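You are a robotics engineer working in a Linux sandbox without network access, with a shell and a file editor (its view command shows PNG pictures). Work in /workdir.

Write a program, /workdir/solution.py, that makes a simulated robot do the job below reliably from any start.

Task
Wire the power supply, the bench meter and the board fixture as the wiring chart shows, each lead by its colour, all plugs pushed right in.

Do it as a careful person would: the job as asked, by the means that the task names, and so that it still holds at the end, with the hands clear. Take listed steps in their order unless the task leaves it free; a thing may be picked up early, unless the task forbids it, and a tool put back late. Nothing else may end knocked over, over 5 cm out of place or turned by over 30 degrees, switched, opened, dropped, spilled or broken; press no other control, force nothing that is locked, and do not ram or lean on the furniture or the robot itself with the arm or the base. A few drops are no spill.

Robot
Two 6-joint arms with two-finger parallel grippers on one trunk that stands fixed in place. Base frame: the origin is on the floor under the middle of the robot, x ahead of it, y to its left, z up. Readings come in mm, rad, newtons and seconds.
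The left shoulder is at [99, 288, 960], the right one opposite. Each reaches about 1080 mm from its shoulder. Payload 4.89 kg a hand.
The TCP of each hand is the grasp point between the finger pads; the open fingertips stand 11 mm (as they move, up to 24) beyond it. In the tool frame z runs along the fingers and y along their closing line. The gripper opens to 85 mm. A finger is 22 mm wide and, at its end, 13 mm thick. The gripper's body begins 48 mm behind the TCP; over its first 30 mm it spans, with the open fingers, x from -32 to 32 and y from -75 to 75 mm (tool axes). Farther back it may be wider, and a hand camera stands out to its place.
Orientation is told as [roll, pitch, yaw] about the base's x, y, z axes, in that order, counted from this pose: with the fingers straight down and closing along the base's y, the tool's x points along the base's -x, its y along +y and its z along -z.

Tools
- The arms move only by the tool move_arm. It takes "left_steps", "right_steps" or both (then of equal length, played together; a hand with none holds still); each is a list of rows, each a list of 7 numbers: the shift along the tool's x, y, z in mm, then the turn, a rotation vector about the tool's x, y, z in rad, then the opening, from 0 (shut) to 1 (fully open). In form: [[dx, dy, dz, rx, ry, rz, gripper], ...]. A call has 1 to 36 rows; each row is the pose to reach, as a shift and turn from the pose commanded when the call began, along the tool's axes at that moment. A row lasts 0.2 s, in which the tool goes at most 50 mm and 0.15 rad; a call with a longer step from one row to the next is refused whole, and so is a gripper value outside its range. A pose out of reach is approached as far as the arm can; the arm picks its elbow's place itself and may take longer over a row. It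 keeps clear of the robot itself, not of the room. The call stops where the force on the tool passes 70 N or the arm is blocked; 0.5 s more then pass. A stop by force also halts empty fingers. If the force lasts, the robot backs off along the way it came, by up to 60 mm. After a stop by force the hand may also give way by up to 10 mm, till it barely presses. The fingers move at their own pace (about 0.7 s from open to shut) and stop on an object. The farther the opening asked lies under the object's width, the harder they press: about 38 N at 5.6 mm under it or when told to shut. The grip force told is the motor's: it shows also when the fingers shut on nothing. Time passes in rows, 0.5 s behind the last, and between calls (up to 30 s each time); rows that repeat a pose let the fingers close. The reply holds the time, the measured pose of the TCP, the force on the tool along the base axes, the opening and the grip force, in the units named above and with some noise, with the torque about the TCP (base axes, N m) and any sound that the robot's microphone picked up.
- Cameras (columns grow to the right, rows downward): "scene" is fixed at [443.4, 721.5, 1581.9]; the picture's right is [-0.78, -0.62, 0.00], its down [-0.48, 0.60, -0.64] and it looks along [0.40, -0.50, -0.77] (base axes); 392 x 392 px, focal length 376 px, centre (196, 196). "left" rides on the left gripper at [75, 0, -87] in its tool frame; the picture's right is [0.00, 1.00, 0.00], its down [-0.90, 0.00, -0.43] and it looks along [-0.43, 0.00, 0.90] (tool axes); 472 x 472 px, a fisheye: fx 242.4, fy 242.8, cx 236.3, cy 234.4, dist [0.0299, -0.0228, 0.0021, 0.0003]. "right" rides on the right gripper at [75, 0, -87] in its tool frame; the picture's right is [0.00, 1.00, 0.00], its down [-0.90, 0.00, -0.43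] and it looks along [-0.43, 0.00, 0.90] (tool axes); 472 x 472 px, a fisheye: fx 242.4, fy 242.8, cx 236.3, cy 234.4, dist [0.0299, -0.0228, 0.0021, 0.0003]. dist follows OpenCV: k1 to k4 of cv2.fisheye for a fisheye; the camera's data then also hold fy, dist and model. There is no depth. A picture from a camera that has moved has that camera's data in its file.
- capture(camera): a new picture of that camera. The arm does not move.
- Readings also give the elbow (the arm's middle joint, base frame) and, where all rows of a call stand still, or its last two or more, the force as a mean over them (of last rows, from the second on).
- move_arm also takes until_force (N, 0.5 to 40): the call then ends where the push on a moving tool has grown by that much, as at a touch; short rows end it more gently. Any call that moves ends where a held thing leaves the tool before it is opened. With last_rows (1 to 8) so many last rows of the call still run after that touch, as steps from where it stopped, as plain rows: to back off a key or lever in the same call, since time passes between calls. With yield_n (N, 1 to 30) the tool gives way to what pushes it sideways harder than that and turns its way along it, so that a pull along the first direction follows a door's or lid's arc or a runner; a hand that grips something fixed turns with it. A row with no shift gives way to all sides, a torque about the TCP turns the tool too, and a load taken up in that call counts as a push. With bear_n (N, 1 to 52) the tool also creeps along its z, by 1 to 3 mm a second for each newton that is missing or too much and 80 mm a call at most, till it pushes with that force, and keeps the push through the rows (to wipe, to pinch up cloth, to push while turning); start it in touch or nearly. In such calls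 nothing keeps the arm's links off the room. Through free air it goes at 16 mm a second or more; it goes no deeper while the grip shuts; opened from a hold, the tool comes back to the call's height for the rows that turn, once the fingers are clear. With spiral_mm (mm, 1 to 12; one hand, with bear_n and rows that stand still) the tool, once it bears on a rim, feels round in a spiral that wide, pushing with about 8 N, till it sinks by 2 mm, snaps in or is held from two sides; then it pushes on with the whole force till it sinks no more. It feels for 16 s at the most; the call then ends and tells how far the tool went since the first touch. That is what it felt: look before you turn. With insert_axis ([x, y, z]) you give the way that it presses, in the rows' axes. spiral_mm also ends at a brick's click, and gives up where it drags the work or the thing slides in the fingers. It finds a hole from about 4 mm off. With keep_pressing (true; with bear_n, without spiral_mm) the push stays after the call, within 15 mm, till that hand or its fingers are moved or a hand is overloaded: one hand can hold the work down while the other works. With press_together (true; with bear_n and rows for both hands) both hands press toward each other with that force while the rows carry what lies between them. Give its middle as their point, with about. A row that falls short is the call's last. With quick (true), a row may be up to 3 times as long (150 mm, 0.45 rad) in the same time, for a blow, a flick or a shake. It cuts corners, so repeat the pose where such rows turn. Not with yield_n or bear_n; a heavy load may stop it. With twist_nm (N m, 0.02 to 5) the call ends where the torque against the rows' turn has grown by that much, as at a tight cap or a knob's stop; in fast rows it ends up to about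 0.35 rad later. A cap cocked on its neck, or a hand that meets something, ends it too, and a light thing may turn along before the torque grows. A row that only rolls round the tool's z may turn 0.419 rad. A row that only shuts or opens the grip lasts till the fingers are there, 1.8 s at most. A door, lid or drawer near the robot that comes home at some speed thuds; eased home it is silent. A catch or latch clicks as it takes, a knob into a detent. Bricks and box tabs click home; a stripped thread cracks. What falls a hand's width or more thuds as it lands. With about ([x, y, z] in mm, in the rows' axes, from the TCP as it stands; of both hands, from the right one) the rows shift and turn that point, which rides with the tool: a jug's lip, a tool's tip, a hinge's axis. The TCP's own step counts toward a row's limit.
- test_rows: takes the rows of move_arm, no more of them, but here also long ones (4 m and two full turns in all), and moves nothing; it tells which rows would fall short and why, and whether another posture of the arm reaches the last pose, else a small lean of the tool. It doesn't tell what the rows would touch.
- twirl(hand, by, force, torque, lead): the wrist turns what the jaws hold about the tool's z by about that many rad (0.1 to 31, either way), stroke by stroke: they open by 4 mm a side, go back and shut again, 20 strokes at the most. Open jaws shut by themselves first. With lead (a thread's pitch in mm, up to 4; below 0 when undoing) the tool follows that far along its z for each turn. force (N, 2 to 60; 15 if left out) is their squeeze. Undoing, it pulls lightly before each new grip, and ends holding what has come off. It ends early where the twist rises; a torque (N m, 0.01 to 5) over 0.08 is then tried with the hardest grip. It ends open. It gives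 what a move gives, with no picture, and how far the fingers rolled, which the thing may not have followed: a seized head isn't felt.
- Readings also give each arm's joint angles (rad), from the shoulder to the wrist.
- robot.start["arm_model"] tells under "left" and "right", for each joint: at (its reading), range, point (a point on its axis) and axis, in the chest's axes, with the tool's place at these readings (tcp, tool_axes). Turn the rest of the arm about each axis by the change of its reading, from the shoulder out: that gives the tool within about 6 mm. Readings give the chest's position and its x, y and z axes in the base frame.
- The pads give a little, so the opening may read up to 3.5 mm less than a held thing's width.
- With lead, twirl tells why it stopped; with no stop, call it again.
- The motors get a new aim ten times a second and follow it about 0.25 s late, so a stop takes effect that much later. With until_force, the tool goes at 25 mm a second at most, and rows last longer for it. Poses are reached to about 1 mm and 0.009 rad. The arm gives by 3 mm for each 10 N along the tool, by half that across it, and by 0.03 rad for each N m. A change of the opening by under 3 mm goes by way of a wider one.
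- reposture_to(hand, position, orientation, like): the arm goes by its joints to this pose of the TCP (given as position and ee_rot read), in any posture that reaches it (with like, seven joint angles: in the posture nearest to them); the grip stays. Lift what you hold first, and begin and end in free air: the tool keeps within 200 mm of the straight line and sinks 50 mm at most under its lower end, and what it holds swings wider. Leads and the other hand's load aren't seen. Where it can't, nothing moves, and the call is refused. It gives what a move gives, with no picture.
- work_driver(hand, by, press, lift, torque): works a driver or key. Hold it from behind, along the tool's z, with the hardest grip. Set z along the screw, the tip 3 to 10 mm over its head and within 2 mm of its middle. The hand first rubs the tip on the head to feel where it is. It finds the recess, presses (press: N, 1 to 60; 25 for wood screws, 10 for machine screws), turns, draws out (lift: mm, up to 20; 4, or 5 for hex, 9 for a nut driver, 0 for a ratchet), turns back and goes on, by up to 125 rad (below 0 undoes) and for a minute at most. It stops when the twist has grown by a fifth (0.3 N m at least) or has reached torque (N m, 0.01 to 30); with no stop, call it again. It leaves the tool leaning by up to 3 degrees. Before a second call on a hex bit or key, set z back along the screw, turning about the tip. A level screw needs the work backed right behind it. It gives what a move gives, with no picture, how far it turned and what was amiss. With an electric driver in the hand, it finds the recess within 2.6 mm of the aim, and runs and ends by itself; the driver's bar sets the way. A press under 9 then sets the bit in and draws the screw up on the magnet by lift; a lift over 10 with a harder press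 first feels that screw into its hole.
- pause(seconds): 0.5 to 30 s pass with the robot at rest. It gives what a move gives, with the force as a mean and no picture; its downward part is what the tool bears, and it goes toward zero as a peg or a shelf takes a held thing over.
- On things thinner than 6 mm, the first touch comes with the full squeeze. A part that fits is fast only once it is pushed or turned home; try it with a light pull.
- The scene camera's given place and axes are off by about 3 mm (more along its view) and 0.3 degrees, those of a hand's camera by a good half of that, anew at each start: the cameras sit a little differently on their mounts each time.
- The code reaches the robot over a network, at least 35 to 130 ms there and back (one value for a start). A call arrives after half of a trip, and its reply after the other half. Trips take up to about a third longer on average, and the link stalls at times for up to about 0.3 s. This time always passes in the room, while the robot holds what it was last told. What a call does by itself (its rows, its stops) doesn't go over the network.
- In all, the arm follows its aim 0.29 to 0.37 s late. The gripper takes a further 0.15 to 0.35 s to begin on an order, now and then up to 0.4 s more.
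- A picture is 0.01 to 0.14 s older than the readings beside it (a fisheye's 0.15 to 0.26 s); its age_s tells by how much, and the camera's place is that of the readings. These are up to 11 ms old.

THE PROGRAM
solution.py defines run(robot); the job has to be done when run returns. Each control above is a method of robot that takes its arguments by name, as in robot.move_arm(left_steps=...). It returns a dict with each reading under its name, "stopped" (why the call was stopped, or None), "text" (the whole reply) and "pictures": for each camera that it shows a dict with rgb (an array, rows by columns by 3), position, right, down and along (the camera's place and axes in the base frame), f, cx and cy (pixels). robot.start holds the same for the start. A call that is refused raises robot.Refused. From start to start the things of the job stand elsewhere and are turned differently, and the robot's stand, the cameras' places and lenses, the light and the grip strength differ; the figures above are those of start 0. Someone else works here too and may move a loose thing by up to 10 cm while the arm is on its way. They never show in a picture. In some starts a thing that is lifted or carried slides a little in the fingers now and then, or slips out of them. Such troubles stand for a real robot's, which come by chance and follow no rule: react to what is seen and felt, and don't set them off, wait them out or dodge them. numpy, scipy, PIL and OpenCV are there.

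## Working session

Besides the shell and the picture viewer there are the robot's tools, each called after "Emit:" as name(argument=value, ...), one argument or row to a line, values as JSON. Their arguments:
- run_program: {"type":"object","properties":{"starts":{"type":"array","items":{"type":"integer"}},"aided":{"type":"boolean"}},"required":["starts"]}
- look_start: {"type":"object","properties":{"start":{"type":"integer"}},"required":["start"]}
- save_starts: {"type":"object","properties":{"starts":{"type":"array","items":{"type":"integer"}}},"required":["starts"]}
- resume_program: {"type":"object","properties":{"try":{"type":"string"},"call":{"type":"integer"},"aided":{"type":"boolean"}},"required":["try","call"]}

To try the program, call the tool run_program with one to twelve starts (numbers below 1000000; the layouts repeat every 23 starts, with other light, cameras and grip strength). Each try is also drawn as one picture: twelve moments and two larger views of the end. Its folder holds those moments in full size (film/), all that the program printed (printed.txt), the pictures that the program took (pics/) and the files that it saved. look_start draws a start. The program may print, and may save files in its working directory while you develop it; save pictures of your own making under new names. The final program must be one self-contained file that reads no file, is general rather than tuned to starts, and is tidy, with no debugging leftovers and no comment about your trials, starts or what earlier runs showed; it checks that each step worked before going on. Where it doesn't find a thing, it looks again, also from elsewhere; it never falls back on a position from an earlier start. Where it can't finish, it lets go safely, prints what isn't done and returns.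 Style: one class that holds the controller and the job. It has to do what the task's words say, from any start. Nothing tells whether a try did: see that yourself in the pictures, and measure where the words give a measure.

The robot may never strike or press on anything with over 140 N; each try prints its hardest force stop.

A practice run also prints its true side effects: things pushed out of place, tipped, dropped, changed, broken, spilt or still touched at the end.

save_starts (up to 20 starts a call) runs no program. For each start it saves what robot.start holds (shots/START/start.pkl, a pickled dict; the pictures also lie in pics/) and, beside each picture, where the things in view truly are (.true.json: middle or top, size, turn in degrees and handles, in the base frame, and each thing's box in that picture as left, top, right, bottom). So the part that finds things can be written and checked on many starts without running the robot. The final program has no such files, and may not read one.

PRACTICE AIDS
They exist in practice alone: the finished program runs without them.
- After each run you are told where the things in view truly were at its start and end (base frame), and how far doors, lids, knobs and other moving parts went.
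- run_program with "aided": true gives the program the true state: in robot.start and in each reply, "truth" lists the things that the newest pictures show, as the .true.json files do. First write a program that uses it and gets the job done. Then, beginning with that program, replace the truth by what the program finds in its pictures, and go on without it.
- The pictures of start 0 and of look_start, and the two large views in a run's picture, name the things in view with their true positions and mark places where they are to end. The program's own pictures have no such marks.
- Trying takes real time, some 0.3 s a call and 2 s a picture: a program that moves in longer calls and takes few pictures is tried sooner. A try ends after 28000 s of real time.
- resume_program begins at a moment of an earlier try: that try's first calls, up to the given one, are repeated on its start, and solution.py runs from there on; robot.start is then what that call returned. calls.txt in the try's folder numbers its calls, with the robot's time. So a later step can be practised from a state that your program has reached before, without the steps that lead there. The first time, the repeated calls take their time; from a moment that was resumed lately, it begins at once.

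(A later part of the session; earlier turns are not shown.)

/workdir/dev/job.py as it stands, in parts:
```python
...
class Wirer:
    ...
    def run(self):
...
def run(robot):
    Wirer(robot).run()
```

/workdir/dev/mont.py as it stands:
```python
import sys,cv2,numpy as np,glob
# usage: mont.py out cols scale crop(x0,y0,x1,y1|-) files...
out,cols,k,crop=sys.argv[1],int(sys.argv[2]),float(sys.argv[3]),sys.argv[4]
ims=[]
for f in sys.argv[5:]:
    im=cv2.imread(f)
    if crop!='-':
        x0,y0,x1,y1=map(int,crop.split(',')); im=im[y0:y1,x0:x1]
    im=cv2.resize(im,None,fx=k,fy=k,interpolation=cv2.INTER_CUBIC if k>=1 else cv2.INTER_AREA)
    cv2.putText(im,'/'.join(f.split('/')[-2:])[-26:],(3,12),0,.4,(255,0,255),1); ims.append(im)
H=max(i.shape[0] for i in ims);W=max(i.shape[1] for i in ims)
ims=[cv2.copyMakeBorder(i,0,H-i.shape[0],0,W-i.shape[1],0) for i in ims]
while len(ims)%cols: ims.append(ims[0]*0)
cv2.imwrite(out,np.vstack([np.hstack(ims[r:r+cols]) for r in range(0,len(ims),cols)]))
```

Emit:
run_program(
  starts=[2300,2301,2302,2303,2304,2305,2306,2307,2308,2309,2310,2311],
)

```text
start 2300: the program ran to its end; ended at 540 s after 282 calls; force stops 0; side effects: none; picture: runs/022_start2300/film.png
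truly, at the start (base frame, mm): yellow test lead middle [675.0, 468.0, 743.0]; yellow test plug middle [793.0, 554.0, 746.0], turned -90.0 degrees; yellow test plug middle [794.0, 384.0, 746.0], turned -90.0 degrees; black test lead middle [638.0, 263.0, 743.0]; black test plug middle [756.0, 348.0, 746.0], turned -90.0 degrees; black test plug middle [755.0, 178.0, 746.0], turned -90.0 degrees; red test lead middle [695.0, -36.0, 743.0]; red test plug middle [798.0, 67.0, 746.0], turned -81.0 degrees; red test plug middle [826.0, -100.0, 746.0], turned -81.0 degrees
truly, at the end (base frame, mm): yellow test lead middle [756.0, 119.0, 758.0]; yellow test plug middle [872.0, 195.0, 780.0], turned -90.0 degrees; yellow test plug middle [872.0, 40.0, 780.0], turned -90.0 degrees; black test lead middle [782.0, 239.0, 757.0]; black test plug middle [872.0, 395.0, 780.0], turned -90.0 degrees; black test plug middle [872.0, 85.0, 780.0], turned -90.0 degrees; red test lead middle [759.0, 339.0, 758.0]; red test plug middle [872.0, 440.0, 780.0], turned -90.0 degrees; red test plug middle [872.0, 240.0, 780.0], turned -90.0 degrees
Done: all six plugs are right in.

start 2301: the program ran to its end; ended at 507 s after 283 calls; force stops 0; side effects: none; picture: runs/022_start2301/film.png
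truly, at the start (base frame, mm): yellow test lead middle [754.0, 372.0, 743.0]; yellow test plug middle [898.0, 385.0, 746.0], turned -121.0 degrees; yellow test plug middle [812.0, 239.0, 746.0], turned -121.0 degrees; black test lead middle [641.0, -20.0, 743.0]; black test plug middle [785.0, -6.0, 746.0], turned -120.0 degrees; black test plug middle [700.0, -153.0, 746.0], turned -120.0 degrees; red test lead middle [704.0, -309.0, 743.0]; red test plug middle [775.0, -182.0, 746.0], turned -65.0 degrees; red test plug middle [847.0, -336.0, 746.0], turned -65.0 degrees
truly, at the end (base frame, mm): yellow test lead middle [756.0, -81.0, 758.0]; yellow test plug middle [872.0, -5.0, 780.0], turned -90.0 degrees; yellow test plug middle [872.0, -160.0, 780.0], turned -90.0 degrees; black test lead middle [781.0, 39.0, 757.0]; black test plug middle [872.0, 195.0, 780.0], turned -90.0 degrees; black test plug middle [872.0, -115.0, 780.0], turned -90.0 degrees; red test lead middle [759.0, 138.0, 758.0]; red test plug middle [872.0, 240.0, 780.0], turned -90.0 degrees; red test plug middle [872.0, 40.0, 780.0], turned -90.0 degrees
Done: all six plugs are right in.

start 2302: the program ran to its end; ended at 527 s after 287 calls; force stops 0; side effects: none; picture: runs/022_start2302/film.png
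truly, at the start (base frame, mm): yellow test lead middle [737.0, 454.0, 743.0]; yellow test plug middle [870.0, 514.0, 746.0], turned -101.0 degrees; yellow test plug middle [836.0, 347.0, 746.0], turned -101.0 degrees; black test lead middle [613.0, 65.0, 742.0]; black test plug middle [682.0, 193.0, 746.0], turned -64.0 degrees; black test plug middle [756.0, 40.0, 746.0], turned -64.0 degrees; red test lead middle [728.0, -143.0, 743.0]; red test plug middle [812.0, -25.0, 746.0], turned -71.0 degrees; red test plug middle [867.0, -186.0, 746.0], turned -71.0 degrees
truly, at the end (base frame, mm): yellow test lead middle [756.0, 19.0, 758.0]; yellow test plug middle [872.0, 95.0, 780.0], turned -90.0 degrees; yellow test plug middle [872.0, -60.0, 780.0], turned -90.0 degrees; black test lead middle [781.0, 139.0, 757.0]; black test plug middle [872.0, 295.0, 780.0], turned -90.0 degrees; black test plug middle [872.0, -15.0, 780.0], turned -90.0 degrees; red test lead middle [759.0, 238.0, 758.0]; red test plug middle [872.0, 340.0, 780.0], turned -90.0 degrees; red test plug middle [872.0, 140.0, 780.0], turned -90.0 degrees
Done: all six plugs are right in.

start 2303: the program ran to its end; ended at 562 s after 286 calls; force stops 0; side effects: none; picture: runs/022_start2303/film.png
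truly, at the start (base frame, mm): yellow test lead middle [686.0, 540.0, 743.0]; yellow test plug middle [830.0, 554.0, 746.0], turned -120.0 degrees; yellow test plug middle [745.0, 407.0, 747.0], turned -121.0 degrees; black test lead middle [705.0, 365.0, 743.0]; black test plug middle [850.0, 359.0, 746.0], turned -128.0 degrees; black test plug middle [745.0, 226.0, 746.0], turned -128.0 degrees; red test lead middle [687.0, 28.0, 743.0]; red test plug middle [809.0, 107.0, 746.0], turned -93.0 degrees; red test plug middle [801.0, -63.0, 746.0], turned -93.0 degrees
truly, at the end (base frame, mm): yellow test lead middle [756.0, 119.0, 758.0]; yellow test plug middle [872.0, 195.0, 780.0], turned -90.0 degrees; yellow test plug middle [872.0, 40.0, 780.0], turned -90.0 degrees; black test lead middle [781.0, 239.0, 757.0]; black test plug middle [872.0, 394.0, 780.0], turned -89.0 degrees; black test plug middle [872.0, 85.0, 780.0], turned -90.0 degrees; red test lead middle [759.0, 338.0, 758.0]; red test plug middle [872.0, 440.0, 780.0], turned -90.0 degrees; red test plug middle [872.0, 240.0, 780.0], turned -90.0 degrees
Done: all six plugs are right in.

start 2304: the program ran to its end; ended at 552 s after 288 calls; force stops 0; side effects: none; picture: runs/022_start2304/film.png
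truly, at the start (base frame, mm): yellow test lead middle [681.0, 327.0, 743.0]; yellow test plug middle [825.0, 336.0, 746.0], turned -122.0 degrees; yellow test plug middle [736.0, 192.0, 747.0], turned -123.0 degrees; black test lead middle [693.0, 150.0, 743.0]; black test plug middle [798.0, 250.0, 746.0], turned -82.0 degrees; black test plug middle [821.0, 81.0, 746.0], turned -82.0 degrees; red test lead middle [753.0, -267.0, 743.0]; red test plug middle [803.0, -130.0, 746.0], turned -56.0 degrees; red test plug middle [898.0, -271.0, 746.0], turned -56.0 degrees
truly, at the end (base frame, mm): yellow test lead middle [756.0, 19.0, 758.0]; yellow test plug middle [872.0, 95.0, 780.0], turned -90.0 degrees; yellow test plug middle [872.0, -60.0, 780.0], turned -90.0 degrees; black test lead middle [782.0, 139.0, 757.0]; black test plug middle [872.0, 295.0, 780.0], turned -90.0 degrees; black test plug middle [872.0, -15.0, 780.0], turned -90.0 degrees; red test lead middle [759.0, 239.0, 758.0]; red test plug middle [872.0, 340.0, 780.0], turned -90.0 degrees; red test plug middle [872.0, 140.0, 780.0], turned -90.0 degrees
Done: all six plugs are right in.

start 2305: the program ran to its end; ended at 482 s after 263 calls; force stops 0; side effects: none; picture: runs/022_start2305/film.png
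truly, at the start (base frame, mm): yellow test lead middle [662.0, 342.0, 743.0]; yellow test plug middle [764.0, 446.0, 746.0], turned -80.0 degrees; yellow test plug middle [792.0, 278.0, 746.0], turned -80.0 degrees; black test lead middle [680.0, 34.0, 743.0]; black test plug middle [779.0, 140.0, 746.0], turned -79.0 degrees; black test plug middle [812.0, -26.0, 746.0], turned -79.0 degrees; red test lead middle [670.0, -236.0, 743.0]; red test plug middle [761.0, -122.0, 746.0], turned -75.0 degrees; red test plug middle [806.0, -286.0, 746.0], turned -75.0 degrees
truly, at the end (base frame, mm): yellow test lead middle [756.0, -31.0, 758.0]; yellow test plug middle [872.0, 45.0, 780.0], turned -90.0 degrees; yellow test plug middle [872.0, -110.0, 780.0], turned -90.0 degrees; black test lead middle [781.0, 91.0, 757.0]; black test plug middle [872.0, 245.0, 780.0], turned -90.0 degrees; black test plug middle [872.0, -65.0, 780.0], turned -91.0 degrees; red test lead middle [759.0, 188.0, 758.0]; red test plug middle [872.0, 290.0, 780.0], turned -90.0 degrees; red test plug middle [872.0, 90.0, 780.0], turned -90.0 degrees
Done: all six plugs are right in.

start 2306: the program ran to its end; ended at 529 s after 285 calls; force stops 0; side effects: none; picture: runs/022_start2306/film.png
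truly, at the start (base frame, mm): yellow test lead middle [677.0, 397.0, 743.0]; yellow test plug middle [821.0, 418.0, 746.0], turned -118.0 degrees; yellow test plug middle [742.0, 267.0, 746.0], turned -118.0 degrees; black test lead middle [713.0, 118.0, 743.0]; black test plug middle [841.0, 186.0, 746.0], turned -98.0 degrees; black test plug middle [817.0, 17.0, 746.0], turned -98.0 degrees; red test lead middle [653.0, -174.0, 743.0]; red test plug middle [767.0, -84.0, 746.0], turned -87.0 degrees; red test plug middle [775.0, -254.0, 746.0], turned -87.0 degrees
truly, at the end (base frame, mm): yellow test lead middle [756.0, -31.0, 758.0]; yellow test plug middle [872.0, 45.0, 780.0], turned -90.0 degrees; yellow test plug middle [872.0, -110.0, 780.0], turned -90.0 degrees; black test lead middle [781.0, 89.0, 757.0]; black test plug middle [872.0, 244.0, 780.0], turned -90.0 degrees; black test plug middle [872.0, -65.0, 780.0], turned -90.0 degrees; red test lead middle [759.0, 188.0, 758.0]; red test plug middle [872.0, 290.0, 780.0], turned -90.0 degrees; red test plug middle [872.0, 90.0, 780.0], turned -90.0 degrees
Done: all six plugs are right in.

start 2307: the program ran to its end; ended at 485 s after 264 calls; force stops 0; side effects: none; picture: runs/022_start2307/film.png
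truly, at the start (base frame, mm): yellow test lead middle [691.0, 204.0, 743.0]; yellow test plug middle [730.0, 344.0, 746.0], turned -52.0 degrees; yellow test plug middle [836.0, 211.0, 746.0], turned -52.0 degrees; black test lead middle [634.0, -14.0, 742.0]; black test plug middle [714.0, 108.0, 746.0], turned -69.0 degrees; black test plug middle [774.0, -51.0, 746.0], turned -69.0 degrees; red test lead middle [668.0, -208.0, 743.0]; red test plug middle [809.0, -173.0, 746.0], turned -112.0 degrees; red test plug middle [746.0, -331.0, 746.0], turned -112.0 degrees
truly, at the end (base frame, mm): yellow test lead middle [756.0, -81.0, 758.0]; yellow test plug middle [872.0, -5.0, 780.0], turned -90.0 degrees; yellow test plug middle [872.0, -160.0, 780.0], turned -90.0 degrees; black test lead middle [781.0, 39.0, 757.0]; black test plug middle [872.0, 194.0, 780.0], turned -90.0 degrees; black test plug middle [872.0, -115.0, 780.0], turned -90.0 degrees; red test lead middle [759.0, 139.0, 758.0]; red test plug middle [872.0, 240.0, 780.0], turned -90.0 degrees; red test plug middle [872.0, 40.0, 780.0], turned -90.0 degrees
Done: all six plugs are right in.

start 2308: the program ran to its end; ended at 576 s after 305 calls; force stops 0; side effects: none; picture: runs/022_start2308/film.png
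truly, at the start (base frame, mm): yellow test lead middle [685.0, 483.0, 743.0]; yellow test plug middle [828.0, 509.0, 746.0], turned -115.0 degrees; yellow test plug middle [755.0, 356.0, 746.0], turned -115.0 degrees; black test lead middle [671.0, 159.0, 743.0]; black test plug middle [726.0, 293.0, 746.0], turned -58.0 degrees; black test plug middle [815.0, 149.0, 746.0], turned -58.0 degrees; red test lead middle [670.0, -31.0, 743.0]; red test plug middle [786.0, 57.0, 746.0], turned -88.0 degrees; red test plug middle [790.0, -113.0, 746.0], turned -88.0 degrees
truly, at the end (base frame, mm): yellow test lead middle [756.0, 69.0, 758.0]; yellow test plug middle [872.0, 145.0, 780.0], turned -90.0 degrees; yellow test plug middle [872.0, -10.0, 780.0], turned -90.0 degrees; black test lead middle [782.0, 189.0, 756.0]; black test plug middle [872.0, 345.0, 780.0], turned -90.0 degrees; black test plug middle [872.0, 35.0, 780.0], turned -90.0 degrees; red test lead middle [759.0, 288.0, 758.0]; red test plug middle [872.0, 390.0, 780.0], turned -90.0 degrees; red test plug middle [872.0, 190.0, 780.0], turned -90.0 degrees
Done: all six plugs are right in.

start 2309: the program ran to its end; ended at 516 s after 285 calls; force stops 0; side effects: none; picture: runs/022_start2309/film.png
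truly, at the start (base frame, mm): yellow test lead middle [642.0, 195.0, 743.0]; yellow test plug middle [694.0, 331.0, 746.0], turned -57.0 degrees; yellow test plug middle [787.0, 188.0, 746.0], turned -57.0 degrees; black test lead middle [697.0, 8.0, 743.0]; black test plug middle [799.0, 105.0, 746.0], turned -79.0 degrees; black test plug middle [833.0, -61.0, 746.0], turned -79.0 degrees; red test lead middle [657.0, -219.0, 743.0]; red test plug middle [716.0, -86.0, 746.0], turned -60.0 degrees; red test plug middle [802.0, -232.0, 746.0], turned -60.0 degrees
truly, at the end (base frame, mm): yellow test lead middle [756.0, -82.0, 758.0]; yellow test plug middle [872.0, -5.0, 780.0], turned -90.0 degrees; yellow test plug middle [872.0, -160.0, 780.0], turned -90.0 degrees; black test lead middle [779.0, 44.0, 758.0]; black test plug middle [872.0, 194.0, 780.0], turned -90.0 degrees; black test plug middle [872.0, -115.0, 780.0], turned -90.0 degrees; red test lead middle [759.0, 138.0, 758.0]; red test plug middle [872.0, 240.0, 780.0], turned -90.0 degrees; red test plug middle [872.0, 40.0, 780.0], turned -90.0 degrees
Done: all six plugs are right in.

start 2310: the program ran to its end; ended at 489 s after 262 calls; force stops 0; side effects: none; picture: runs/022_start2310/film.png
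truly, at the start (base frame, mm): yellow test lead middle [653.0, 295.0, 743.0]; yellow test plug middle [787.0, 350.0, 746.0], turned -104.0 degrees; yellow test plug middle [747.0, 185.0, 746.0], turned -104.0 degrees; black test lead middle [595.0, -54.0, 740.0]; black test plug middle [714.0, 29.0, 746.0], turned -91.0 degrees; black test plug middle [711.0, -141.0, 746.0], turned -91.0 degrees; red test lead middle [703.0, -334.0, 743.0]; red test plug middle [757.0, -199.0, 746.0], turned -57.0 degrees; red test plug middle [848.0, -342.0, 746.0], turned -57.0 degrees
truly, at the end (base frame, mm): yellow test lead middle [756.0, -81.0, 758.0]; yellow test plug middle [872.0, -5.0, 780.0], turned -90.0 degrees; yellow test plug middle [872.0, -160.0, 780.0], turned -90.0 degrees; black test lead middle [781.0, 39.0, 757.0]; black test plug middle [872.0, 194.0, 780.0], turned -89.0 degrees; black test plug middle [872.0, -115.0, 780.0], turned -90.0 degrees; red test lead middle [759.0, 139.0, 758.0]; red test plug middle [872.0, 240.0, 780.0], turned -90.0 degrees; red test plug middle [872.0, 40.0, 780.0], turned -90.0 degrees
Done: all six plugs are right in.

start 2311: the program ran to its end; ended at 504 s after 274 calls; force stops 0; side effects: none; picture: runs/022_start2311/film.png
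truly, at the start (base frame, mm): yellow test lead middle [685.0, 342.0, 743.0]; yellow test plug middle [766.0, 462.0, 746.0], turned -70.0 degrees; yellow test plug middle [825.0, 303.0, 746.0], turned -70.0 degrees; black test lead middle [624.0, 74.0, 742.0]; black test plug middle [685.0, 206.0, 746.0], turned -61.0 degrees; black test plug middle [768.0, 58.0, 746.0], turned -61.0 degrees; red test lead middle [725.0, -159.0, 743.0]; red test plug middle [816.0, -46.0, 746.0], turned -75.0 degrees; red test plug middle [862.0, -209.0, 746.0], turned -74.0 degrees
truly, at the end (base frame, mm): yellow test lead middle [756.0, 18.0, 758.0]; yellow test plug middle [872.0, 95.0, 780.0], turned -90.0 degrees; yellow test plug middle [872.0, -60.0, 780.0], turned -90.0 degrees; black test lead middle [781.0, 139.0, 757.0]; black test plug middle [872.0, 294.0, 780.0], turned -89.0 degrees; black test plug middle [872.0, -15.0, 780.0], turned -90.0 degrees; red test lead middle [759.0, 238.0, 758.0]; red test plug middle [872.0, 340.0, 780.0], turned -90.0 degrees; red test plug middle [872.0, 140.0, 780.0], turned -90.0 degrees
Done: all six plugs are right in.
```

Emit:
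run_program(
  starts=[2312,2313,2314,2315,2316,2317,2318,2319,2320,2321,2322,4620],
)

```text
start 2312: the program ran to its end; ended at 508 s after 265 calls; force stops 0; side effects: none; picture: runs/023_start2312/film.png
truly, at the start (base frame, mm): yellow test lead middle [727.0, 482.0, 743.0]; yellow test plug middle [858.0, 544.0, 746.0], turned -100.0 degrees; yellow test plug middle [827.0, 377.0, 746.0], turned -100.0 degrees; black test lead middle [618.0, 219.0, 742.0]; black test plug middle [757.0, 262.0, 746.0], turned -109.0 degrees; black test plug middle [702.0, 101.0, 746.0], turned -109.0 degrees; red test lead middle [698.0, -185.0, 743.0]; red test plug middle [751.0, -50.0, 746.0], turned -57.0 degrees; red test plug middle [843.0, -193.0, 746.0], turned -57.0 degrees
truly, at the end (base frame, mm): yellow test lead middle [756.0, 69.0, 758.0]; yellow test plug middle [872.0, 145.0, 780.0], turned -90.0 degrees; yellow test plug middle [872.0, -10.0, 780.0], turned -90.0 degrees; black test lead middle [781.0, 191.0, 757.0]; black test plug middle [872.0, 345.0, 780.0], turned -90.0 degrees; black test plug middle [872.0, 35.0, 780.0], turned -90.0 degrees; red test lead middle [759.0, 288.0, 758.0]; red test plug middle [872.0, 390.0, 780.0], turned -90.0 degrees; red test plug middle [872.0, 190.0, 780.0], turned -90.0 degrees
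Done: all six plugs are right in.

start 2313: the program ran to its end; ended at 487 s after 263 calls; force stops 0; side effects: none; picture: runs/023_start2313/film.png
truly, at the start (base frame, mm): yellow test lead middle [628.0, 345.0, 742.0]; yellow test plug middle [741.0, 437.0, 746.0], turned -86.0 degrees; yellow test plug middle [751.0, 268.0, 746.0], turned -86.0 degrees; black test lead middle [646.0, 83.0, 743.0]; black test plug middle [781.0, 136.0, 746.0], turned -105.0 degrees; black test plug middle [738.0, -29.0, 746.0], turned -105.0 degrees; red test lead middle [754.0, -308.0, 743.0]; red test plug middle [815.0, -177.0, 746.0], turned -61.0 degrees; red test plug middle [898.0, -325.0, 746.0], turned -61.0 degrees
truly, at the end (base frame, mm): yellow test lead middle [756.0, -31.0, 758.0]; yellow test plug middle [872.0, 45.0, 780.0], turned -90.0 degrees; yellow test plug middle [872.0, -110.0, 780.0], turned -90.0 degrees; black test lead middle [781.0, 90.0, 757.0]; black test plug middle [872.0, 244.0, 780.0], turned -90.0 degrees; black test plug middle [872.0, -65.0, 780.0], turned -90.0 degrees; red test lead middle [759.0, 188.0, 758.0]; red test plug middle [872.0, 290.0, 780.0], turned -90.0 degrees; red test plug middle [872.0, 90.0, 780.0], turned -90.0 degrees
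Done: all six plugs are right in.

start 2314: the program ran to its end; ended at 594 s after 309 calls; force stops 0; side effects: none; picture: runs/023_start2314/film.png
truly, at the start (base frame, mm): yellow test lead middle [622.0, 326.0, 742.0]; yellow test plug middle [715.0, 434.0, 746.0], turned -75.0 degrees; yellow test plug middle [758.0, 270.0, 747.0], turned -78.0 degrees; black test lead middle [674.0, 185.0, 744.0]; black test plug middle [817.0, 212.0, 746.0], turned -116.0 degrees; black test plug middle [745.0, 58.0, 746.0], turned -116.0 degrees; red test lead middle [671.0, 33.0, 743.0]; red test plug middle [816.0, 40.0, 746.0], turned -123.0 degrees; red test plug middle [724.0, -102.0, 746.0], turned -123.0 degrees
truly, at the end (base frame, mm): yellow test lead middle [756.0, 18.0, 758.0]; yellow test plug middle [872.0, 95.0, 780.0], turned -90.0 degrees; yellow test plug middle [872.0, -60.0, 780.0], turned -90.0 degrees; black test lead middle [781.0, 139.0, 757.0]; black test plug middle [872.0, 295.0, 780.0], turned -90.0 degrees; black test plug middle [872.0, -15.0, 780.0], turned -90.0 degrees; red test lead middle [759.0, 239.0, 758.0]; red test plug middle [872.0, 340.0, 780.0], turned -90.0 degrees; red test plug middle [872.0, 140.0, 780.0], turned -90.0 degrees
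Done: all six plugs are right in.

start 2315: the program ran to its end; ended at 581 s after 305 calls; force stops 0; side effects: none; picture: runs/023_start2315/film.png
truly, at the start (base frame, mm): yellow test lead middle [625.0, 425.0, 742.0]; yellow test plug middle [750.0, 499.0, 746.0], turned -95.0 degrees; yellow test plug middle [734.0, 330.0, 746.0], turned -95.0 degrees; black test lead middle [636.0, 188.0, 742.0]; black test plug middle [778.0, 222.0, 746.0], turned -112.0 degrees; black test plug middle [713.0, 65.0, 746.0], turned -112.0 degrees; red test lead middle [717.0, -50.0, 743.0]; red test plug middle [837.0, 32.0, 746.0], turned -91.0 degrees; red test plug middle [833.0, -137.0, 746.0], turned -91.0 degrees
truly, at the end (base frame, mm): yellow test lead middle [756.0, 69.0, 758.0]; yellow test plug middle [872.0, 145.0, 780.0], turned -90.0 degrees; yellow test plug middle [872.0, -10.0, 780.0], turned -90.0 degrees; black test lead middle [781.0, 191.0, 757.0]; black test plug middle [872.0, 345.0, 780.0], turned -90.0 degrees; black test plug middle [872.0, 35.0, 780.0], turned -90.0 degrees; red test lead middle [759.0, 288.0, 758.0]; red test plug middle [872.0, 390.0, 780.0], turned -90.0 degrees; red test plug middle [872.0, 190.0, 780.0], turned -90.0 degrees
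Done: all six plugs are right in.

start 2316: the program ran to its end; ended at 568 s after 308 calls; force stops 0; side effects: none; picture: runs/023_start2316/film.png
truly, at the start (base frame, mm): yellow test lead middle [687.0, 443.0, 743.0]; yellow test plug middle [828.0, 479.0, 746.0], turned -111.0 degrees; yellow test plug middle [766.0, 321.0, 746.0], turned -111.0 degrees; black test lead middle [699.0, 52.0, 744.0]; black test plug middle [801.0, 155.0, 746.0], turned -81.0 degrees; black test plug middle [829.0, -13.0, 746.0], turned -81.0 degrees; red test lead middle [705.0, -73.0, 743.0]; red test plug middle [805.0, 32.0, 746.0], turned -79.0 degrees; red test plug middle [837.0, -135.0, 746.0], turned -79.0 degrees
truly, at the end (base frame, mm): yellow test lead middle [756.0, 69.0, 758.0]; yellow test plug middle [872.0, 145.0, 780.0], turned -90.0 degrees; yellow test plug middle [872.0, -10.0, 780.0], turned -90.0 degrees; black test lead middle [781.0, 190.0, 757.0]; black test plug middle [872.0, 344.0, 780.0], turned -90.0 degrees; black test plug middle [872.0, 35.0, 780.0], turned -90.0 degrees; red test lead middle [759.0, 288.0, 757.0]; red test plug middle [872.0, 390.0, 780.0], turned -90.0 degrees; red test plug middle [872.0, 190.0, 780.0], turned -90.0 degrees
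Done: all six plugs are right in.

start 2317: the program ran to its end; ended at 556 s after 292 calls; force stops 0; side effects: none; picture: runs/023_start2317/film.png
truly, at the start (base frame, mm): yellow test lead middle [667.0, 300.0, 743.0]; yellow test plug middle [807.0, 340.0, 746.0], turned -110.0 degrees; yellow test plug middle [749.0, 180.0, 746.0], turned -110.0 degrees; black test lead middle [626.0, 57.0, 742.0]; black test plug middle [771.0, 66.0, 746.0], turned -122.0 degrees; black test plug middle [681.0, -78.0, 746.0], turned -122.0 degrees; red test lead middle [689.0, -221.0, 743.0]; red test plug middle [773.0, -102.0, 746.0], turned -71.0 degrees; red test plug middle [828.0, -263.0, 746.0], turned -71.0 degrees
truly, at the end (base frame, mm): yellow test lead middle [756.0, -81.0, 758.0]; yellow test plug middle [872.0, -5.0, 780.0], turned -90.0 degrees; yellow test plug middle [872.0, -160.0, 780.0], turned -90.0 degrees; black test lead middle [781.0, 40.0, 757.0]; black test plug middle [872.0, 194.0, 780.0], turned -89.0 degrees; black test plug middle [872.0, -115.0, 780.0], turned -90.0 degrees; red test lead middle [759.0, 137.0, 758.0]; red test plug middle [872.0, 239.0, 780.0], turned -89.0 degrees; red test plug middle [872.0, 40.0, 780.0], turned -90.0 degrees
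Done: all six plugs are right in.

start 2318: the program ran to its end; ended at 505 s after 266 calls; force stops 0; side effects: none; picture: runs/023_start2318/film.png
truly, at the start (base frame, mm): yellow test lead middle [708.0, 460.0, 743.0]; yellow test plug middle [853.0, 454.0, 746.0], turned -128.0 degrees; yellow test plug middle [747.0, 320.0, 746.0], turned -128.0 degrees; black test lead middle [706.0, 121.0, 743.0]; black test plug middle [821.0, 209.0, 746.0], turned -88.0 degrees; black test plug middle [826.0, 39.0, 746.0], turned -88.0 degrees; red test lead middle [692.0, -206.0, 743.0]; red test plug middle [767.0, -81.0, 746.0], turned -67.0 degrees; red test plug middle [834.0, -237.0, 746.0], turned -67.0 degrees
truly, at the end (base frame, mm): yellow test lead middle [756.0, 19.0, 758.0]; yellow test plug middle [872.0, 95.0, 780.0], turned -90.0 degrees; yellow test plug middle [872.0, -60.0, 780.0], turned -90.0 degrees; black test lead middle [781.0, 141.0, 757.0]; black test plug middle [872.0, 295.0, 780.0], turned -90.0 degrees; black test plug middle [872.0, -15.0, 780.0], turned -90.0 degrees; red test lead middle [759.0, 238.0, 758.0]; red test plug middle [872.0, 340.0, 780.0], turned -90.0 degrees; red test plug middle [872.0, 140.0, 780.0], turned -90.0 degrees
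Done: all six plugs are right in.

start 2319: the program ran to its end; ended at 586 s after 308 calls; force stops 0; side effects: none; picture: runs/023_start2319/film.png
truly, at the start (base frame, mm): yellow test lead middle [586.0, 179.0, 735.0]; yellow test plug middle [638.0, 315.0, 746.0], turned -57.0 degrees; yellow test plug middle [730.0, 172.0, 746.0], turned -57.0 degrees; black test lead middle [709.0, -62.0, 743.0]; black test plug middle [828.0, 23.0, 746.0], turned -90.0 degrees; black test plug middle [823.0, -147.0, 746.0], turned -88.0 degrees; red test lead middle [698.0, -130.0, 744.0]; red test plug middle [834.0, -67.0, 746.0], turned -99.0 degrees; red test plug middle [794.0, -232.0, 746.0], turned -97.0 degrees
truly, at the end (base frame, mm): yellow test lead middle [756.0, -81.0, 758.0]; yellow test plug middle [872.0, -5.0, 780.0], turned -90.0 degrees; yellow test plug middle [872.0, -160.0, 780.0], turned -90.0 degrees; black test lead middle [781.0, 39.0, 757.0]; black test plug middle [872.0, 195.0, 780.0], turned -89.0 degrees; black test plug middle [872.0, -115.0, 780.0], turned -90.0 degrees; red test lead middle [759.0, 138.0, 758.0]; red test plug middle [872.0, 240.0, 780.0], turned -90.0 degrees; red test plug middle [872.0, 40.0, 780.0], turned -90.0 degrees
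Done: all six plugs are right in.

start 2320: the program ran to its end; ended at 665 s after 367 calls; force stops 0; side effects: none; picture: runs/023_start2320/film.png
truly, at the start (base frame, mm): yellow test lead middle [584.0, 348.0, 737.0]; yellow test plug middle [663.0, 470.0, 746.0], turned -69.0 degrees; yellow test plug middle [724.0, 311.0, 746.0], turned -69.0 degrees; black test lead middle [634.0, 120.0, 743.0]; black test plug middle [774.0, 166.0, 746.0], turned -108.0 degrees; black test plug middle [716.0, -2.0, 747.0], turned -110.0 degrees; red test lead middle [674.0, -14.0, 743.0]; red test plug middle [814.0, 24.0, 746.0], turned -111.0 degrees; red test plug middle [754.0, -135.0, 746.0], turned -111.0 degrees
truly, at the end (base frame, mm): yellow test lead middle [756.0, 69.0, 758.0]; yellow test plug middle [872.0, 145.0, 780.0], turned -90.0 degrees; yellow test plug middle [872.0, -10.0, 780.0], turned -90.0 degrees; black test lead middle [781.0, 191.0, 757.0]; black test plug middle [872.0, 345.0, 780.0], turned -90.0 degrees; black test plug middle [872.0, 35.0, 780.0], turned -91.0 degrees; red test lead middle [759.0, 288.0, 758.0]; red test plug middle [872.0, 390.0, 780.0], turned -90.0 degrees; red test plug middle [872.0, 190.0, 780.0], turned -90.0 degrees
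Done: all six plugs are right in.

start 2321: the program ran to its end; ended at 507 s after 265 calls; force stops 0; side effects: none; picture: runs/023_start2321/film.png
truly, at the start (base frame, mm): yellow test lead middle [656.0, 377.0, 743.0]; yellow test plug middle [767.0, 471.0, 746.0], turned -85.0 degrees; yellow test plug middle [780.0, 302.0, 746.0], turned -85.0 degrees; black test lead middle [669.0, 90.0, 743.0]; black test plug middle [748.0, 212.0, 746.0], turned -69.0 degrees; black test plug middle [810.0, 53.0, 746.0], turned -69.0 degrees; red test lead middle [726.0, -173.0, 743.0]; red test plug middle [828.0, -69.0, 746.0], turned -80.0 degrees; red test plug middle [856.0, -237.0, 746.0], turned -80.0 degrees
truly, at the end (base frame, mm): yellow test lead middle [756.0, 19.0, 758.0]; yellow test plug middle [872.0, 95.0, 780.0], turned -90.0 degrees; yellow test plug middle [872.0, -60.0, 780.0], turned -90.0 degrees; black test lead middle [781.0, 139.0, 757.0]; black test plug middle [872.0, 295.0, 780.0], turned -90.0 degrees; black test plug middle [872.0, -15.0, 780.0], turned -90.0 degrees; red test lead middle [759.0, 238.0, 758.0]; red test plug middle [872.0, 340.0, 780.0], turned -90.0 degrees; red test plug middle [872.0, 140.0, 780.0], turned -90.0 degrees
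Done: all six plugs are right in.

start 2322: the program ran to its end; ended at 505 s after 265 calls; force stops 0; side effects: none; picture: runs/023_start2322/film.png
truly, at the start (base frame, mm): yellow test lead middle [683.0, 331.0, 743.0]; yellow test plug middle [785.0, 435.0, 746.0], turned -80.0 degrees; yellow test plug middle [814.0, 268.0, 746.0], turned -80.0 degrees; black test lead middle [700.0, 147.0, 743.0]; black test plug middle [833.0, 206.0, 746.0], turned -102.0 degrees; black test plug middle [797.0, 39.0, 746.0], turned -102.0 degrees; red test lead middle [736.0, -233.0, 743.0]; red test plug middle [796.0, -100.0, 746.0], turned -60.0 degrees; red test plug middle [880.0, -248.0, 746.0], turned -60.0 degrees
truly, at the end (base frame, mm): yellow test lead middle [756.0, 19.0, 758.0]; yellow test plug middle [872.0, 95.0, 780.0], turned -90.0 degrees; yellow test plug middle [872.0, -60.0, 780.0], turned -90.0 degrees; black test lead middle [781.0, 141.0, 757.0]; black test plug middle [872.0, 295.0, 780.0], turned -90.0 degrees; black test plug middle [872.0, -15.0, 780.0], turned -90.0 degrees; red test lead middle [759.0, 239.0, 758.0]; red test plug middle [872.0, 340.0, 780.0], turned -90.0 degrees; red test plug middle [872.0, 140.0, 780.0], turned -90.0 degrees
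Done: all six plugs are right in.

start 4620: the program ran to its end; ended at 635 s after 327 calls; force stops 0; side effects: none; picture: runs/023_start4620/film.png
truly, at the start (base frame, mm): yellow test lead middle [584.0, 348.0, 737.0]; yellow test plug middle [663.0, 470.0, 746.0], turned -69.0 degrees; yellow test plug middle [724.0, 311.0, 746.0], turned -69.0 degrees; black test lead middle [634.0, 120.0, 743.0]; black test plug middle [774.0, 166.0, 746.0], turned -108.0 degrees; black test plug middle [716.0, -2.0, 747.0], turned -110.0 degrees; red test lead middle [674.0, -14.0, 743.0]; red test plug middle [814.0, 24.0, 746.0], turned -111.0 degrees; red test plug middle [754.0, -135.0, 746.0], turned -111.0 degrees
truly, at the end (base frame, mm): yellow test lead middle [756.0, 69.0, 758.0]; yellow test plug middle [872.0, 145.0, 780.0], turned -90.0 degrees; yellow test plug middle [872.0, -10.0, 780.0], turned -90.0 degrees; black test lead middle [781.0, 191.0, 757.0]; black test plug middle [872.0, 344.0, 780.0], turned -90.0 degrees; black test plug middle [872.0, 35.0, 780.0], turned -90.0 degrees; red test lead middle [759.0, 289.0, 758.0]; red test plug middle [872.0, 390.0, 780.0], turned -90.0 degrees; red test plug middle [872.0, 190.0, 780.0], turned -90.0 degrees
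Done: all six plugs are right in.
```

```bash
cd /workdir; python3 - <<'E'
import re,glob
for d in sorted(glob.glob('runs/022_*')+glob.glob('runs/023_*')):
    L=[l.split() for l in open(d+'/calls.txt')]
    out=''.join({'move_arm':'m','pause':'','capture':'C'}.get(l[3],'?') for l in L if len(l)>=4)
    out=re.sub(r'm+',lambda m:str(len(m[0])),out).replace('CC',' S')
    print(d[-4:],out)
E
```

```text
2300 1 S1 S2C1C1C1C1 S2C13 S2C13 S2C13C3 S2C13C3 S2C13 S2C13C3 S2C13C3 S2C13 S2C13C3 S2C13C3C1C1C1C1C1C1
2301 1 S1 S2C1C1C1C1 S2C14 S2C13C3 S2C13C3 S2C13 S2C13C3 S2C11 S2C13C3 S2C13 S2C14C3 S2C13C3C1C1C2C1C1C1
2302 1 S1 S2C1C1C1C1 S2C14 S2C14 S2C13C3 S2C13C3 S2C13 S2C13C3 S2C13C3 S2C13 S2C14C3 S2C13C4C1C2C1C1C1C1
2303 1 S1 S2C1C1C1C1 S2C14 S2C14 S2C13C3 S2C14C3 S2C13 S2C13C3 S2C13C3 S2C13 S2C14C3 S2C13C3C1C1C1C1C1C1
2304 1 S1 S2C1C1C1C1 S2C13 S2C14 S2C14C3 S2C14C3 S2C14 S2C13C3 S2C13C3 S2C13 S2C13C3 S2C13C4C1C2C1C1C1C1
2305 1 S1 S2C1C1C1C1 S2C13 S2C13C3 S2C14C3 S2C13 S2C13C3 S2C13C3 S2C13 S2C13C3 S2C13C3C1C2C1C1C1C1
2306 1 S1 S2C1C1C1C1 S2C13 S2C13 S2C14C3 S2C14C3 S2C13 S2C13C3 S2C13C3 S2C13 S2C13C3 S2C13C3C1C2C1C1C1C1
2307 1 S1 S2C1C1C1C1 S2C14 S2C13C3 S2C13C3 S2C14 S2C13C3 S2C13C3 S2C13 S2C13C3 S2C13C3C1C1C2C1C1C1
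2308 1 S1 S2C1C1C1C1 S2C13 S2C13 S2C14C3 S2C13C3 S2C13 S2C13C3 S2C13C3 S2C13 S2C11 S2C14C3 S2C13C4C2C1C1C1C1C1
2309 1 S1 S2C1C1C1C1 S2C13 S2C14 S2C13C3 S2C14C3 S2C13 S2C13C3 S2C13C3 S2C13 S2C13C3 S2C13C3C1C1C2C1C1C1
2310 1 S1 S2C1C1C1C1 S2C13 S2C13C3 S2C13C3 S2C13 S2C13C3 S2C13C3 S2C13 S2C13C3 S2C13C3C1C1C2C1C1C1
2311 1 S1 S2C1C1C1C1 S2C14 S2C13C3 S2C13C3 S2C14 S2C13C3 S2C13C3 S2C13 S2C13C3 S2C13C4C7C1C2C1C1C1C1
2312 1 S1 S2C1C1C1C1 S2C14 S2C13C3 S2C13C3 S2C13 S2C13C3 S2C13C3 S2C13 S2C14C3 S2C13C4C2C1C1C1C1C1
2313 1 S1 S2C1C1C1C1 S2C13 S2C13C3 S2C13C3 S2C14 S2C13C3 S2C13C3 S2C13 S2C13C3 S2C13C3C1C2C1C1C1C1
2314 1 S1 S2C1C1C1C1 S2C14 S2C14 S2C14 S2C13C3 S2C14C3 S2C13 S2C13C3 S2C13C3 S2C13 S2C13C3 S2C13C4C1C2C1C1C1C1
2315 1 S1 S2C1C1C1C1 S2C14 S2C13 S2C13C3 S2C13C3 S2C13 S2C13C3 S2C12 S2C13C3 S2C13 S2C13C3 S2C13C4C2C1C1C1C1C1
2316 1 S1 S2C1C1C1C1 S2C14 S2C14 S2C13 S2C13C3 S2C13C3 S2C13 S2C13C3 S2C13C3 S2C13 S2C14C3 S2C13C4C2C1C1C1C1C1
2317 1 S1 S2C1C1C1C1 S2C13 S2C13 S2C13C7C3 S2C13C3 S2C13 S2C13C3 S2C13C3 S2C13 S2C13C3 S2C13C3C1C1C2C1C1C1
2318 1 S1 S2C1C1C1C1 S2C13 S2C14C3 S2C14C3 S2C13 S2C13C3 S2C13C3 S2C13 S2C14C3 S2C13C4C1C2C1C1C1C1
2319 1 S1 S2C1C1C1C1 S2C14 S2C13 S2C14C3 S2C14C3 S2C13 S2C13C3 S2C13C3 S2C14 S2C13 S2C13C3 S2C13C3C1C1C2C1C1C1
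2320 1 S1 S2C1C1C1C1 S2C13 S2C14 S2C13 S2C13C3 S2C13C3 S2C13 S2C13C3 S2C13C3 S1 S1 S1 S2C13 S1 S1 S1 S2C13 S1 S1 S2C13C3 S2C13C4C2C1C1C1C1C1
2321 1 S1 S2C1C1C1C1 S2C13 S2C14C3 S2C13C3 S2C14 S2C13C3 S2C13C3 S2C13 S2C13C3 S2C13C4C1C2C1C1C1C1
2322 1 S1 S2C1C1C1C1 S2C14 S2C14C3 S2C13C3 S2C13 S2C13C3 S2C13C3 S2C13 S2C13C3 S2C13C4C1C2C1C1C1C1
4620 1 S1 S2C1C1C1C1 S2C13 S2C14 S2C13 S2C13C3 S2C13C3 S2C13 S2C13C3 S2C13C3 S2C13 S2C13 S2C13C3 S2C13C4C2C1C1C1C1C1
```

View /workdir/runs/023_start2320/film.png

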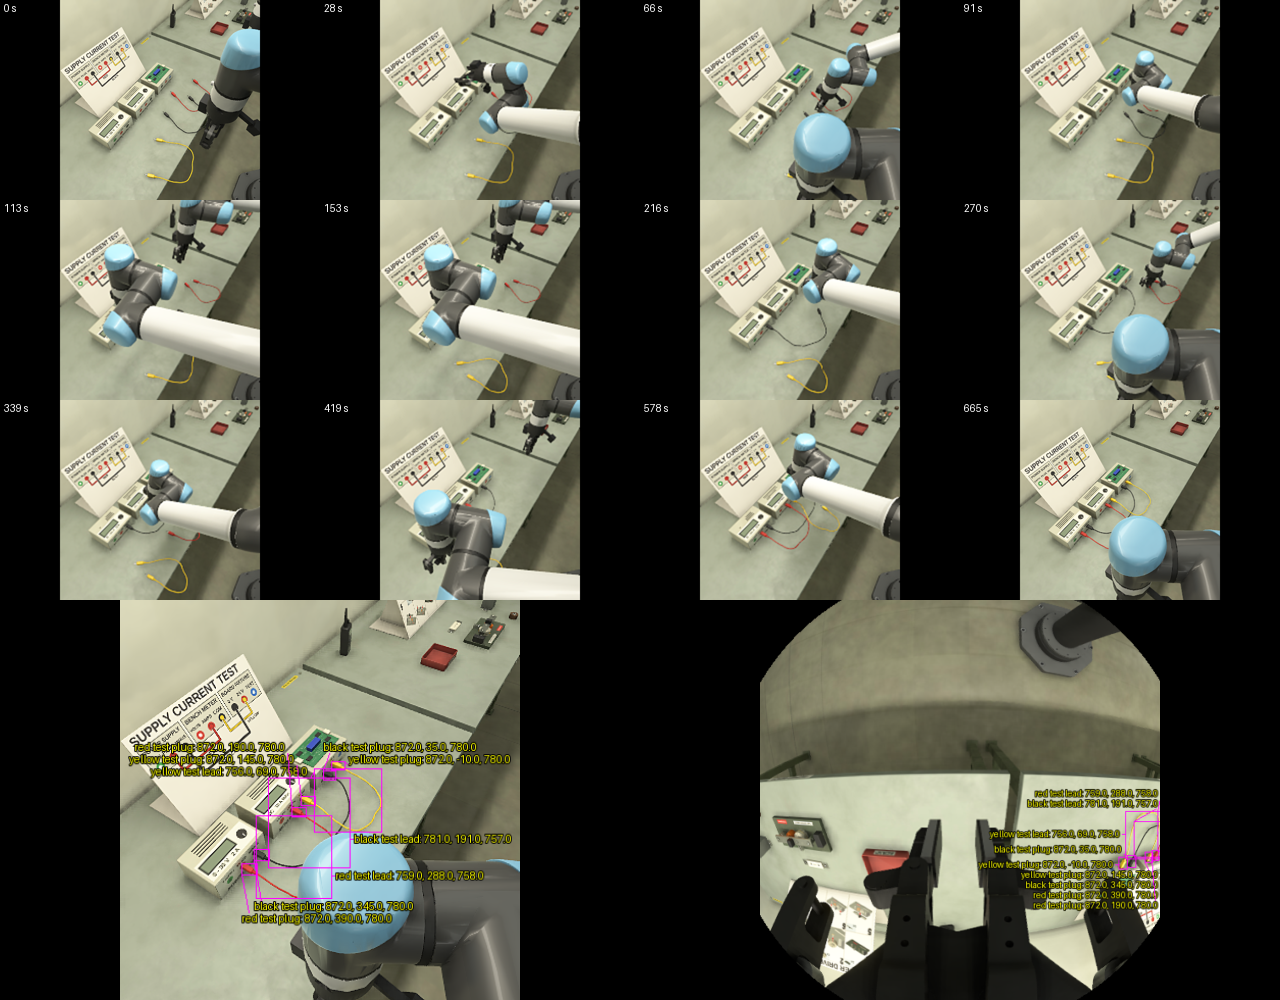

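```bash
cd /workdir; python3 - <<'E'
import re,glob,os,subprocess
files=[]
for d,n in (('runs/022_start2301',11),('runs/022_start2308',11),('runs/023_start2315',12)):
    L=[l.split() for l in open(d+'/calls.txt') if len(l.split())>=4]
    pics=sorted(f for f in glob.glob(d+'/pics/*.png') if not os.path.basename(f).startswith('000'))
    caps=[i for i,l in enumerate(L) if l[3]=='capture']
    assert len(caps)==len(pics)
    for k in range(len(caps)-1):
        mv=[l for l in L[caps[k]:caps[k+1]] if l[3]=='move_arm']
        if len(mv)==n:
            print(d,[(l[0],l[1]) for l in mv])
            files+=[pics[k-2],pics[k],pics[k+1],pics[k+3]]
subprocess.run(['python3','dev/mont.py','/tmp/m.png','4','0.8','-']+files)
d='runs/023_start2320'
pics=sorted(f for f in glob.glob(d+'/pics/*.png') if not os.path.basename(f).startswith('000'))
print([os.path.basename(p) for p in pics[36:]])
E
```

```text
runs/022_start2301 [('154', '273.7'), ('155', '274.8'), ('156', '277.1'), ('157', '278.6'), ('158', '280.0'), ('159', '281.3'), ('160', '284.2'), ('161', '285.9'), ('162', '287.2'), ('163', '288.0'), ('164', '291.3')]
runs/022_start2308 [('222', '418.4'), ('223', '419.4'), ('224', '421.7'), ('225', '422.9'), ('226', '424.4'), ('227', '425.6'), ('228', '427.9'), ('229', '429.6'), ('230', '430.8'), ('231', '431.9'), ('232', '435.8')]
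runs/023_start2315 [('175', '320.7'), ('176', '322.0'), ('177', '324.3'), ('178', '325.8'), ('179', '327.5'), ('180', '328.9'), ('181', '331.6'), ('182', '332.7'), ('183', '334.4'), ('184', '335.7'), ('185', '336.6'), ('186', '341.4')]
['254_left.png', '256_right.png', '259_left.png', '261_right.png', '264_left.png', '266_right.png', '270_left.png', '272_right.png', '276_left.png', '292_left.png', '294_right.png', '297_left.png', '299_right.png', '303_left.png', '305_right.png', '308_left.png', '310_right.png', '314_left.png', '331_left.png', '333_right.png', '336_left.png', '338_right.png', '341_left.png', '343_right.png', '347_left.png', '363_left.png', '369_left.png', '371_right.png', '375_left.png', '391_left.png', '397_right.png', '402_left.png', '405_left.png', '408_left.png', '411_left.png', '414_left.png']
```

View /tmp/m.png

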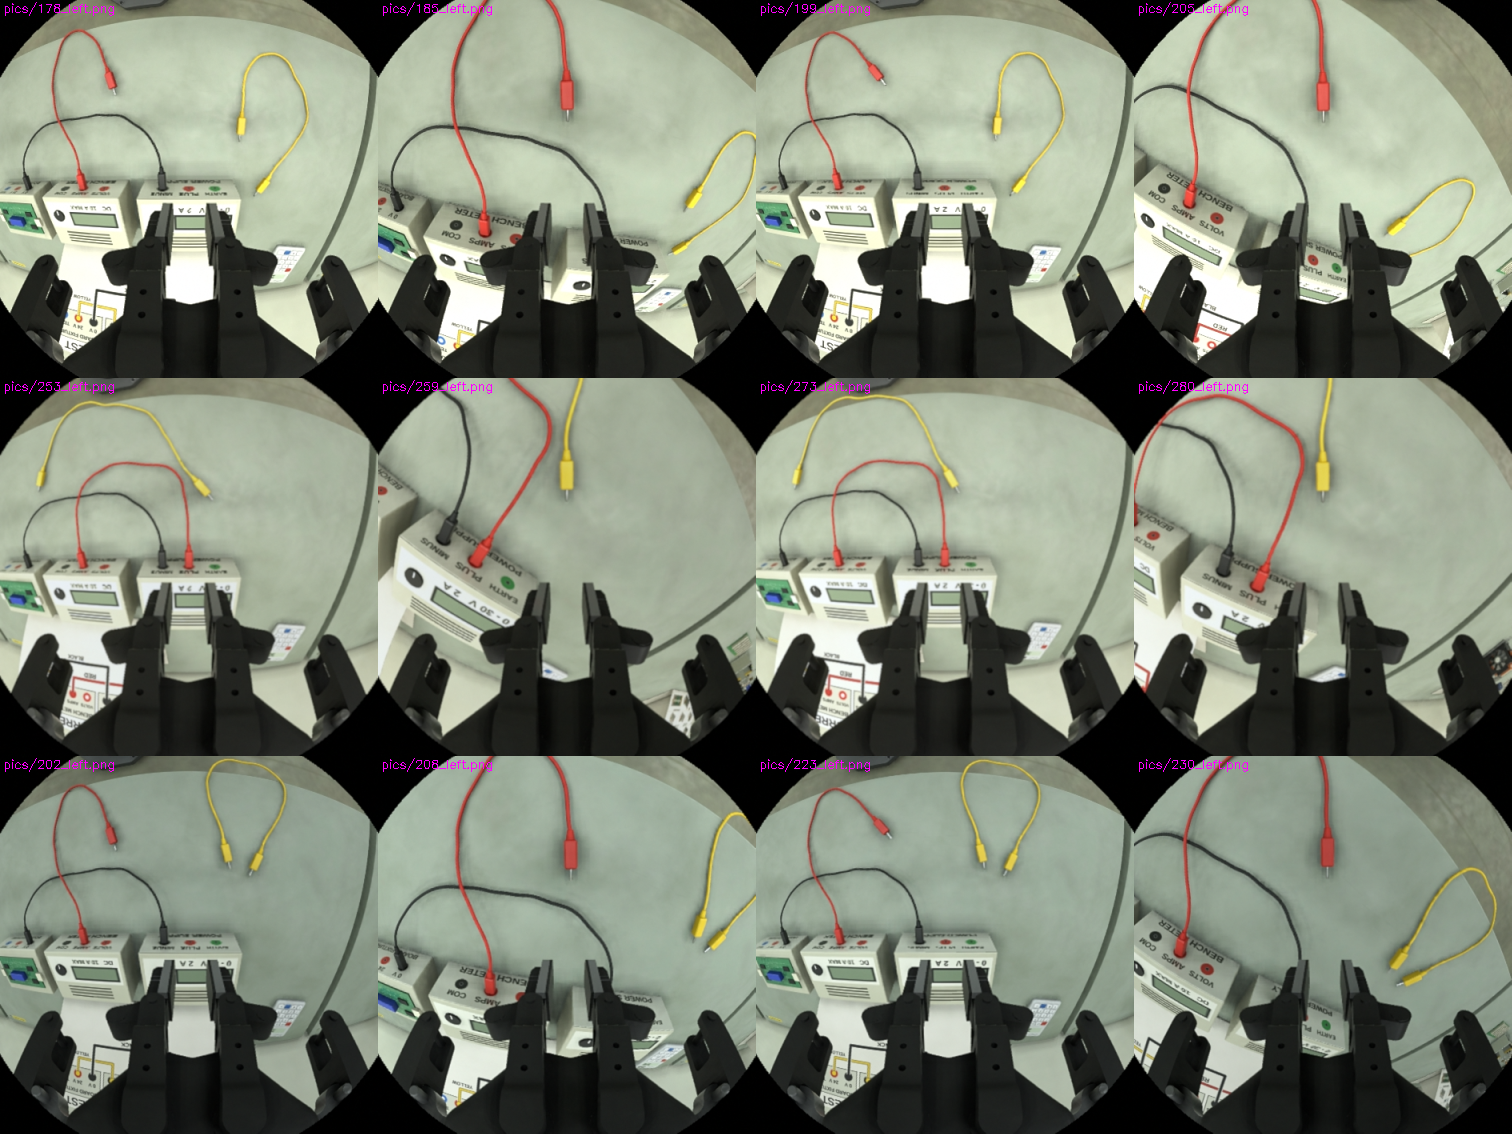

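```bash
cd /workdir; P=runs/023_start2320/pics; python3 dev/mont.py /tmp/m.png 4 0.8 - $P/254_left.png $P/259_left.png $P/264_left.png $P/270_left.png $P/276_left.png $P/292_left.png $P/297_left.png $P/303_left.png $P/308_left.png $P/314_left.png $P/331_left.png $P/341_left.png; cat $P/254_left.json
```

```text
{"position": [725.2, 387.5, 1073.1], "right": [-0.0014, 1.0, 0.0009], "down": [0.8784, 0.0008, 0.478], "along": [0.478, 0.0014, -0.8784], "f": 242.4, "cx": 236.3, "cy": 234.4, "fy": 242.8, "dist": [0.0299, -0.0228, 0.0021, 0.0003], "model": "fisheye", "age_s": 0.185}
```

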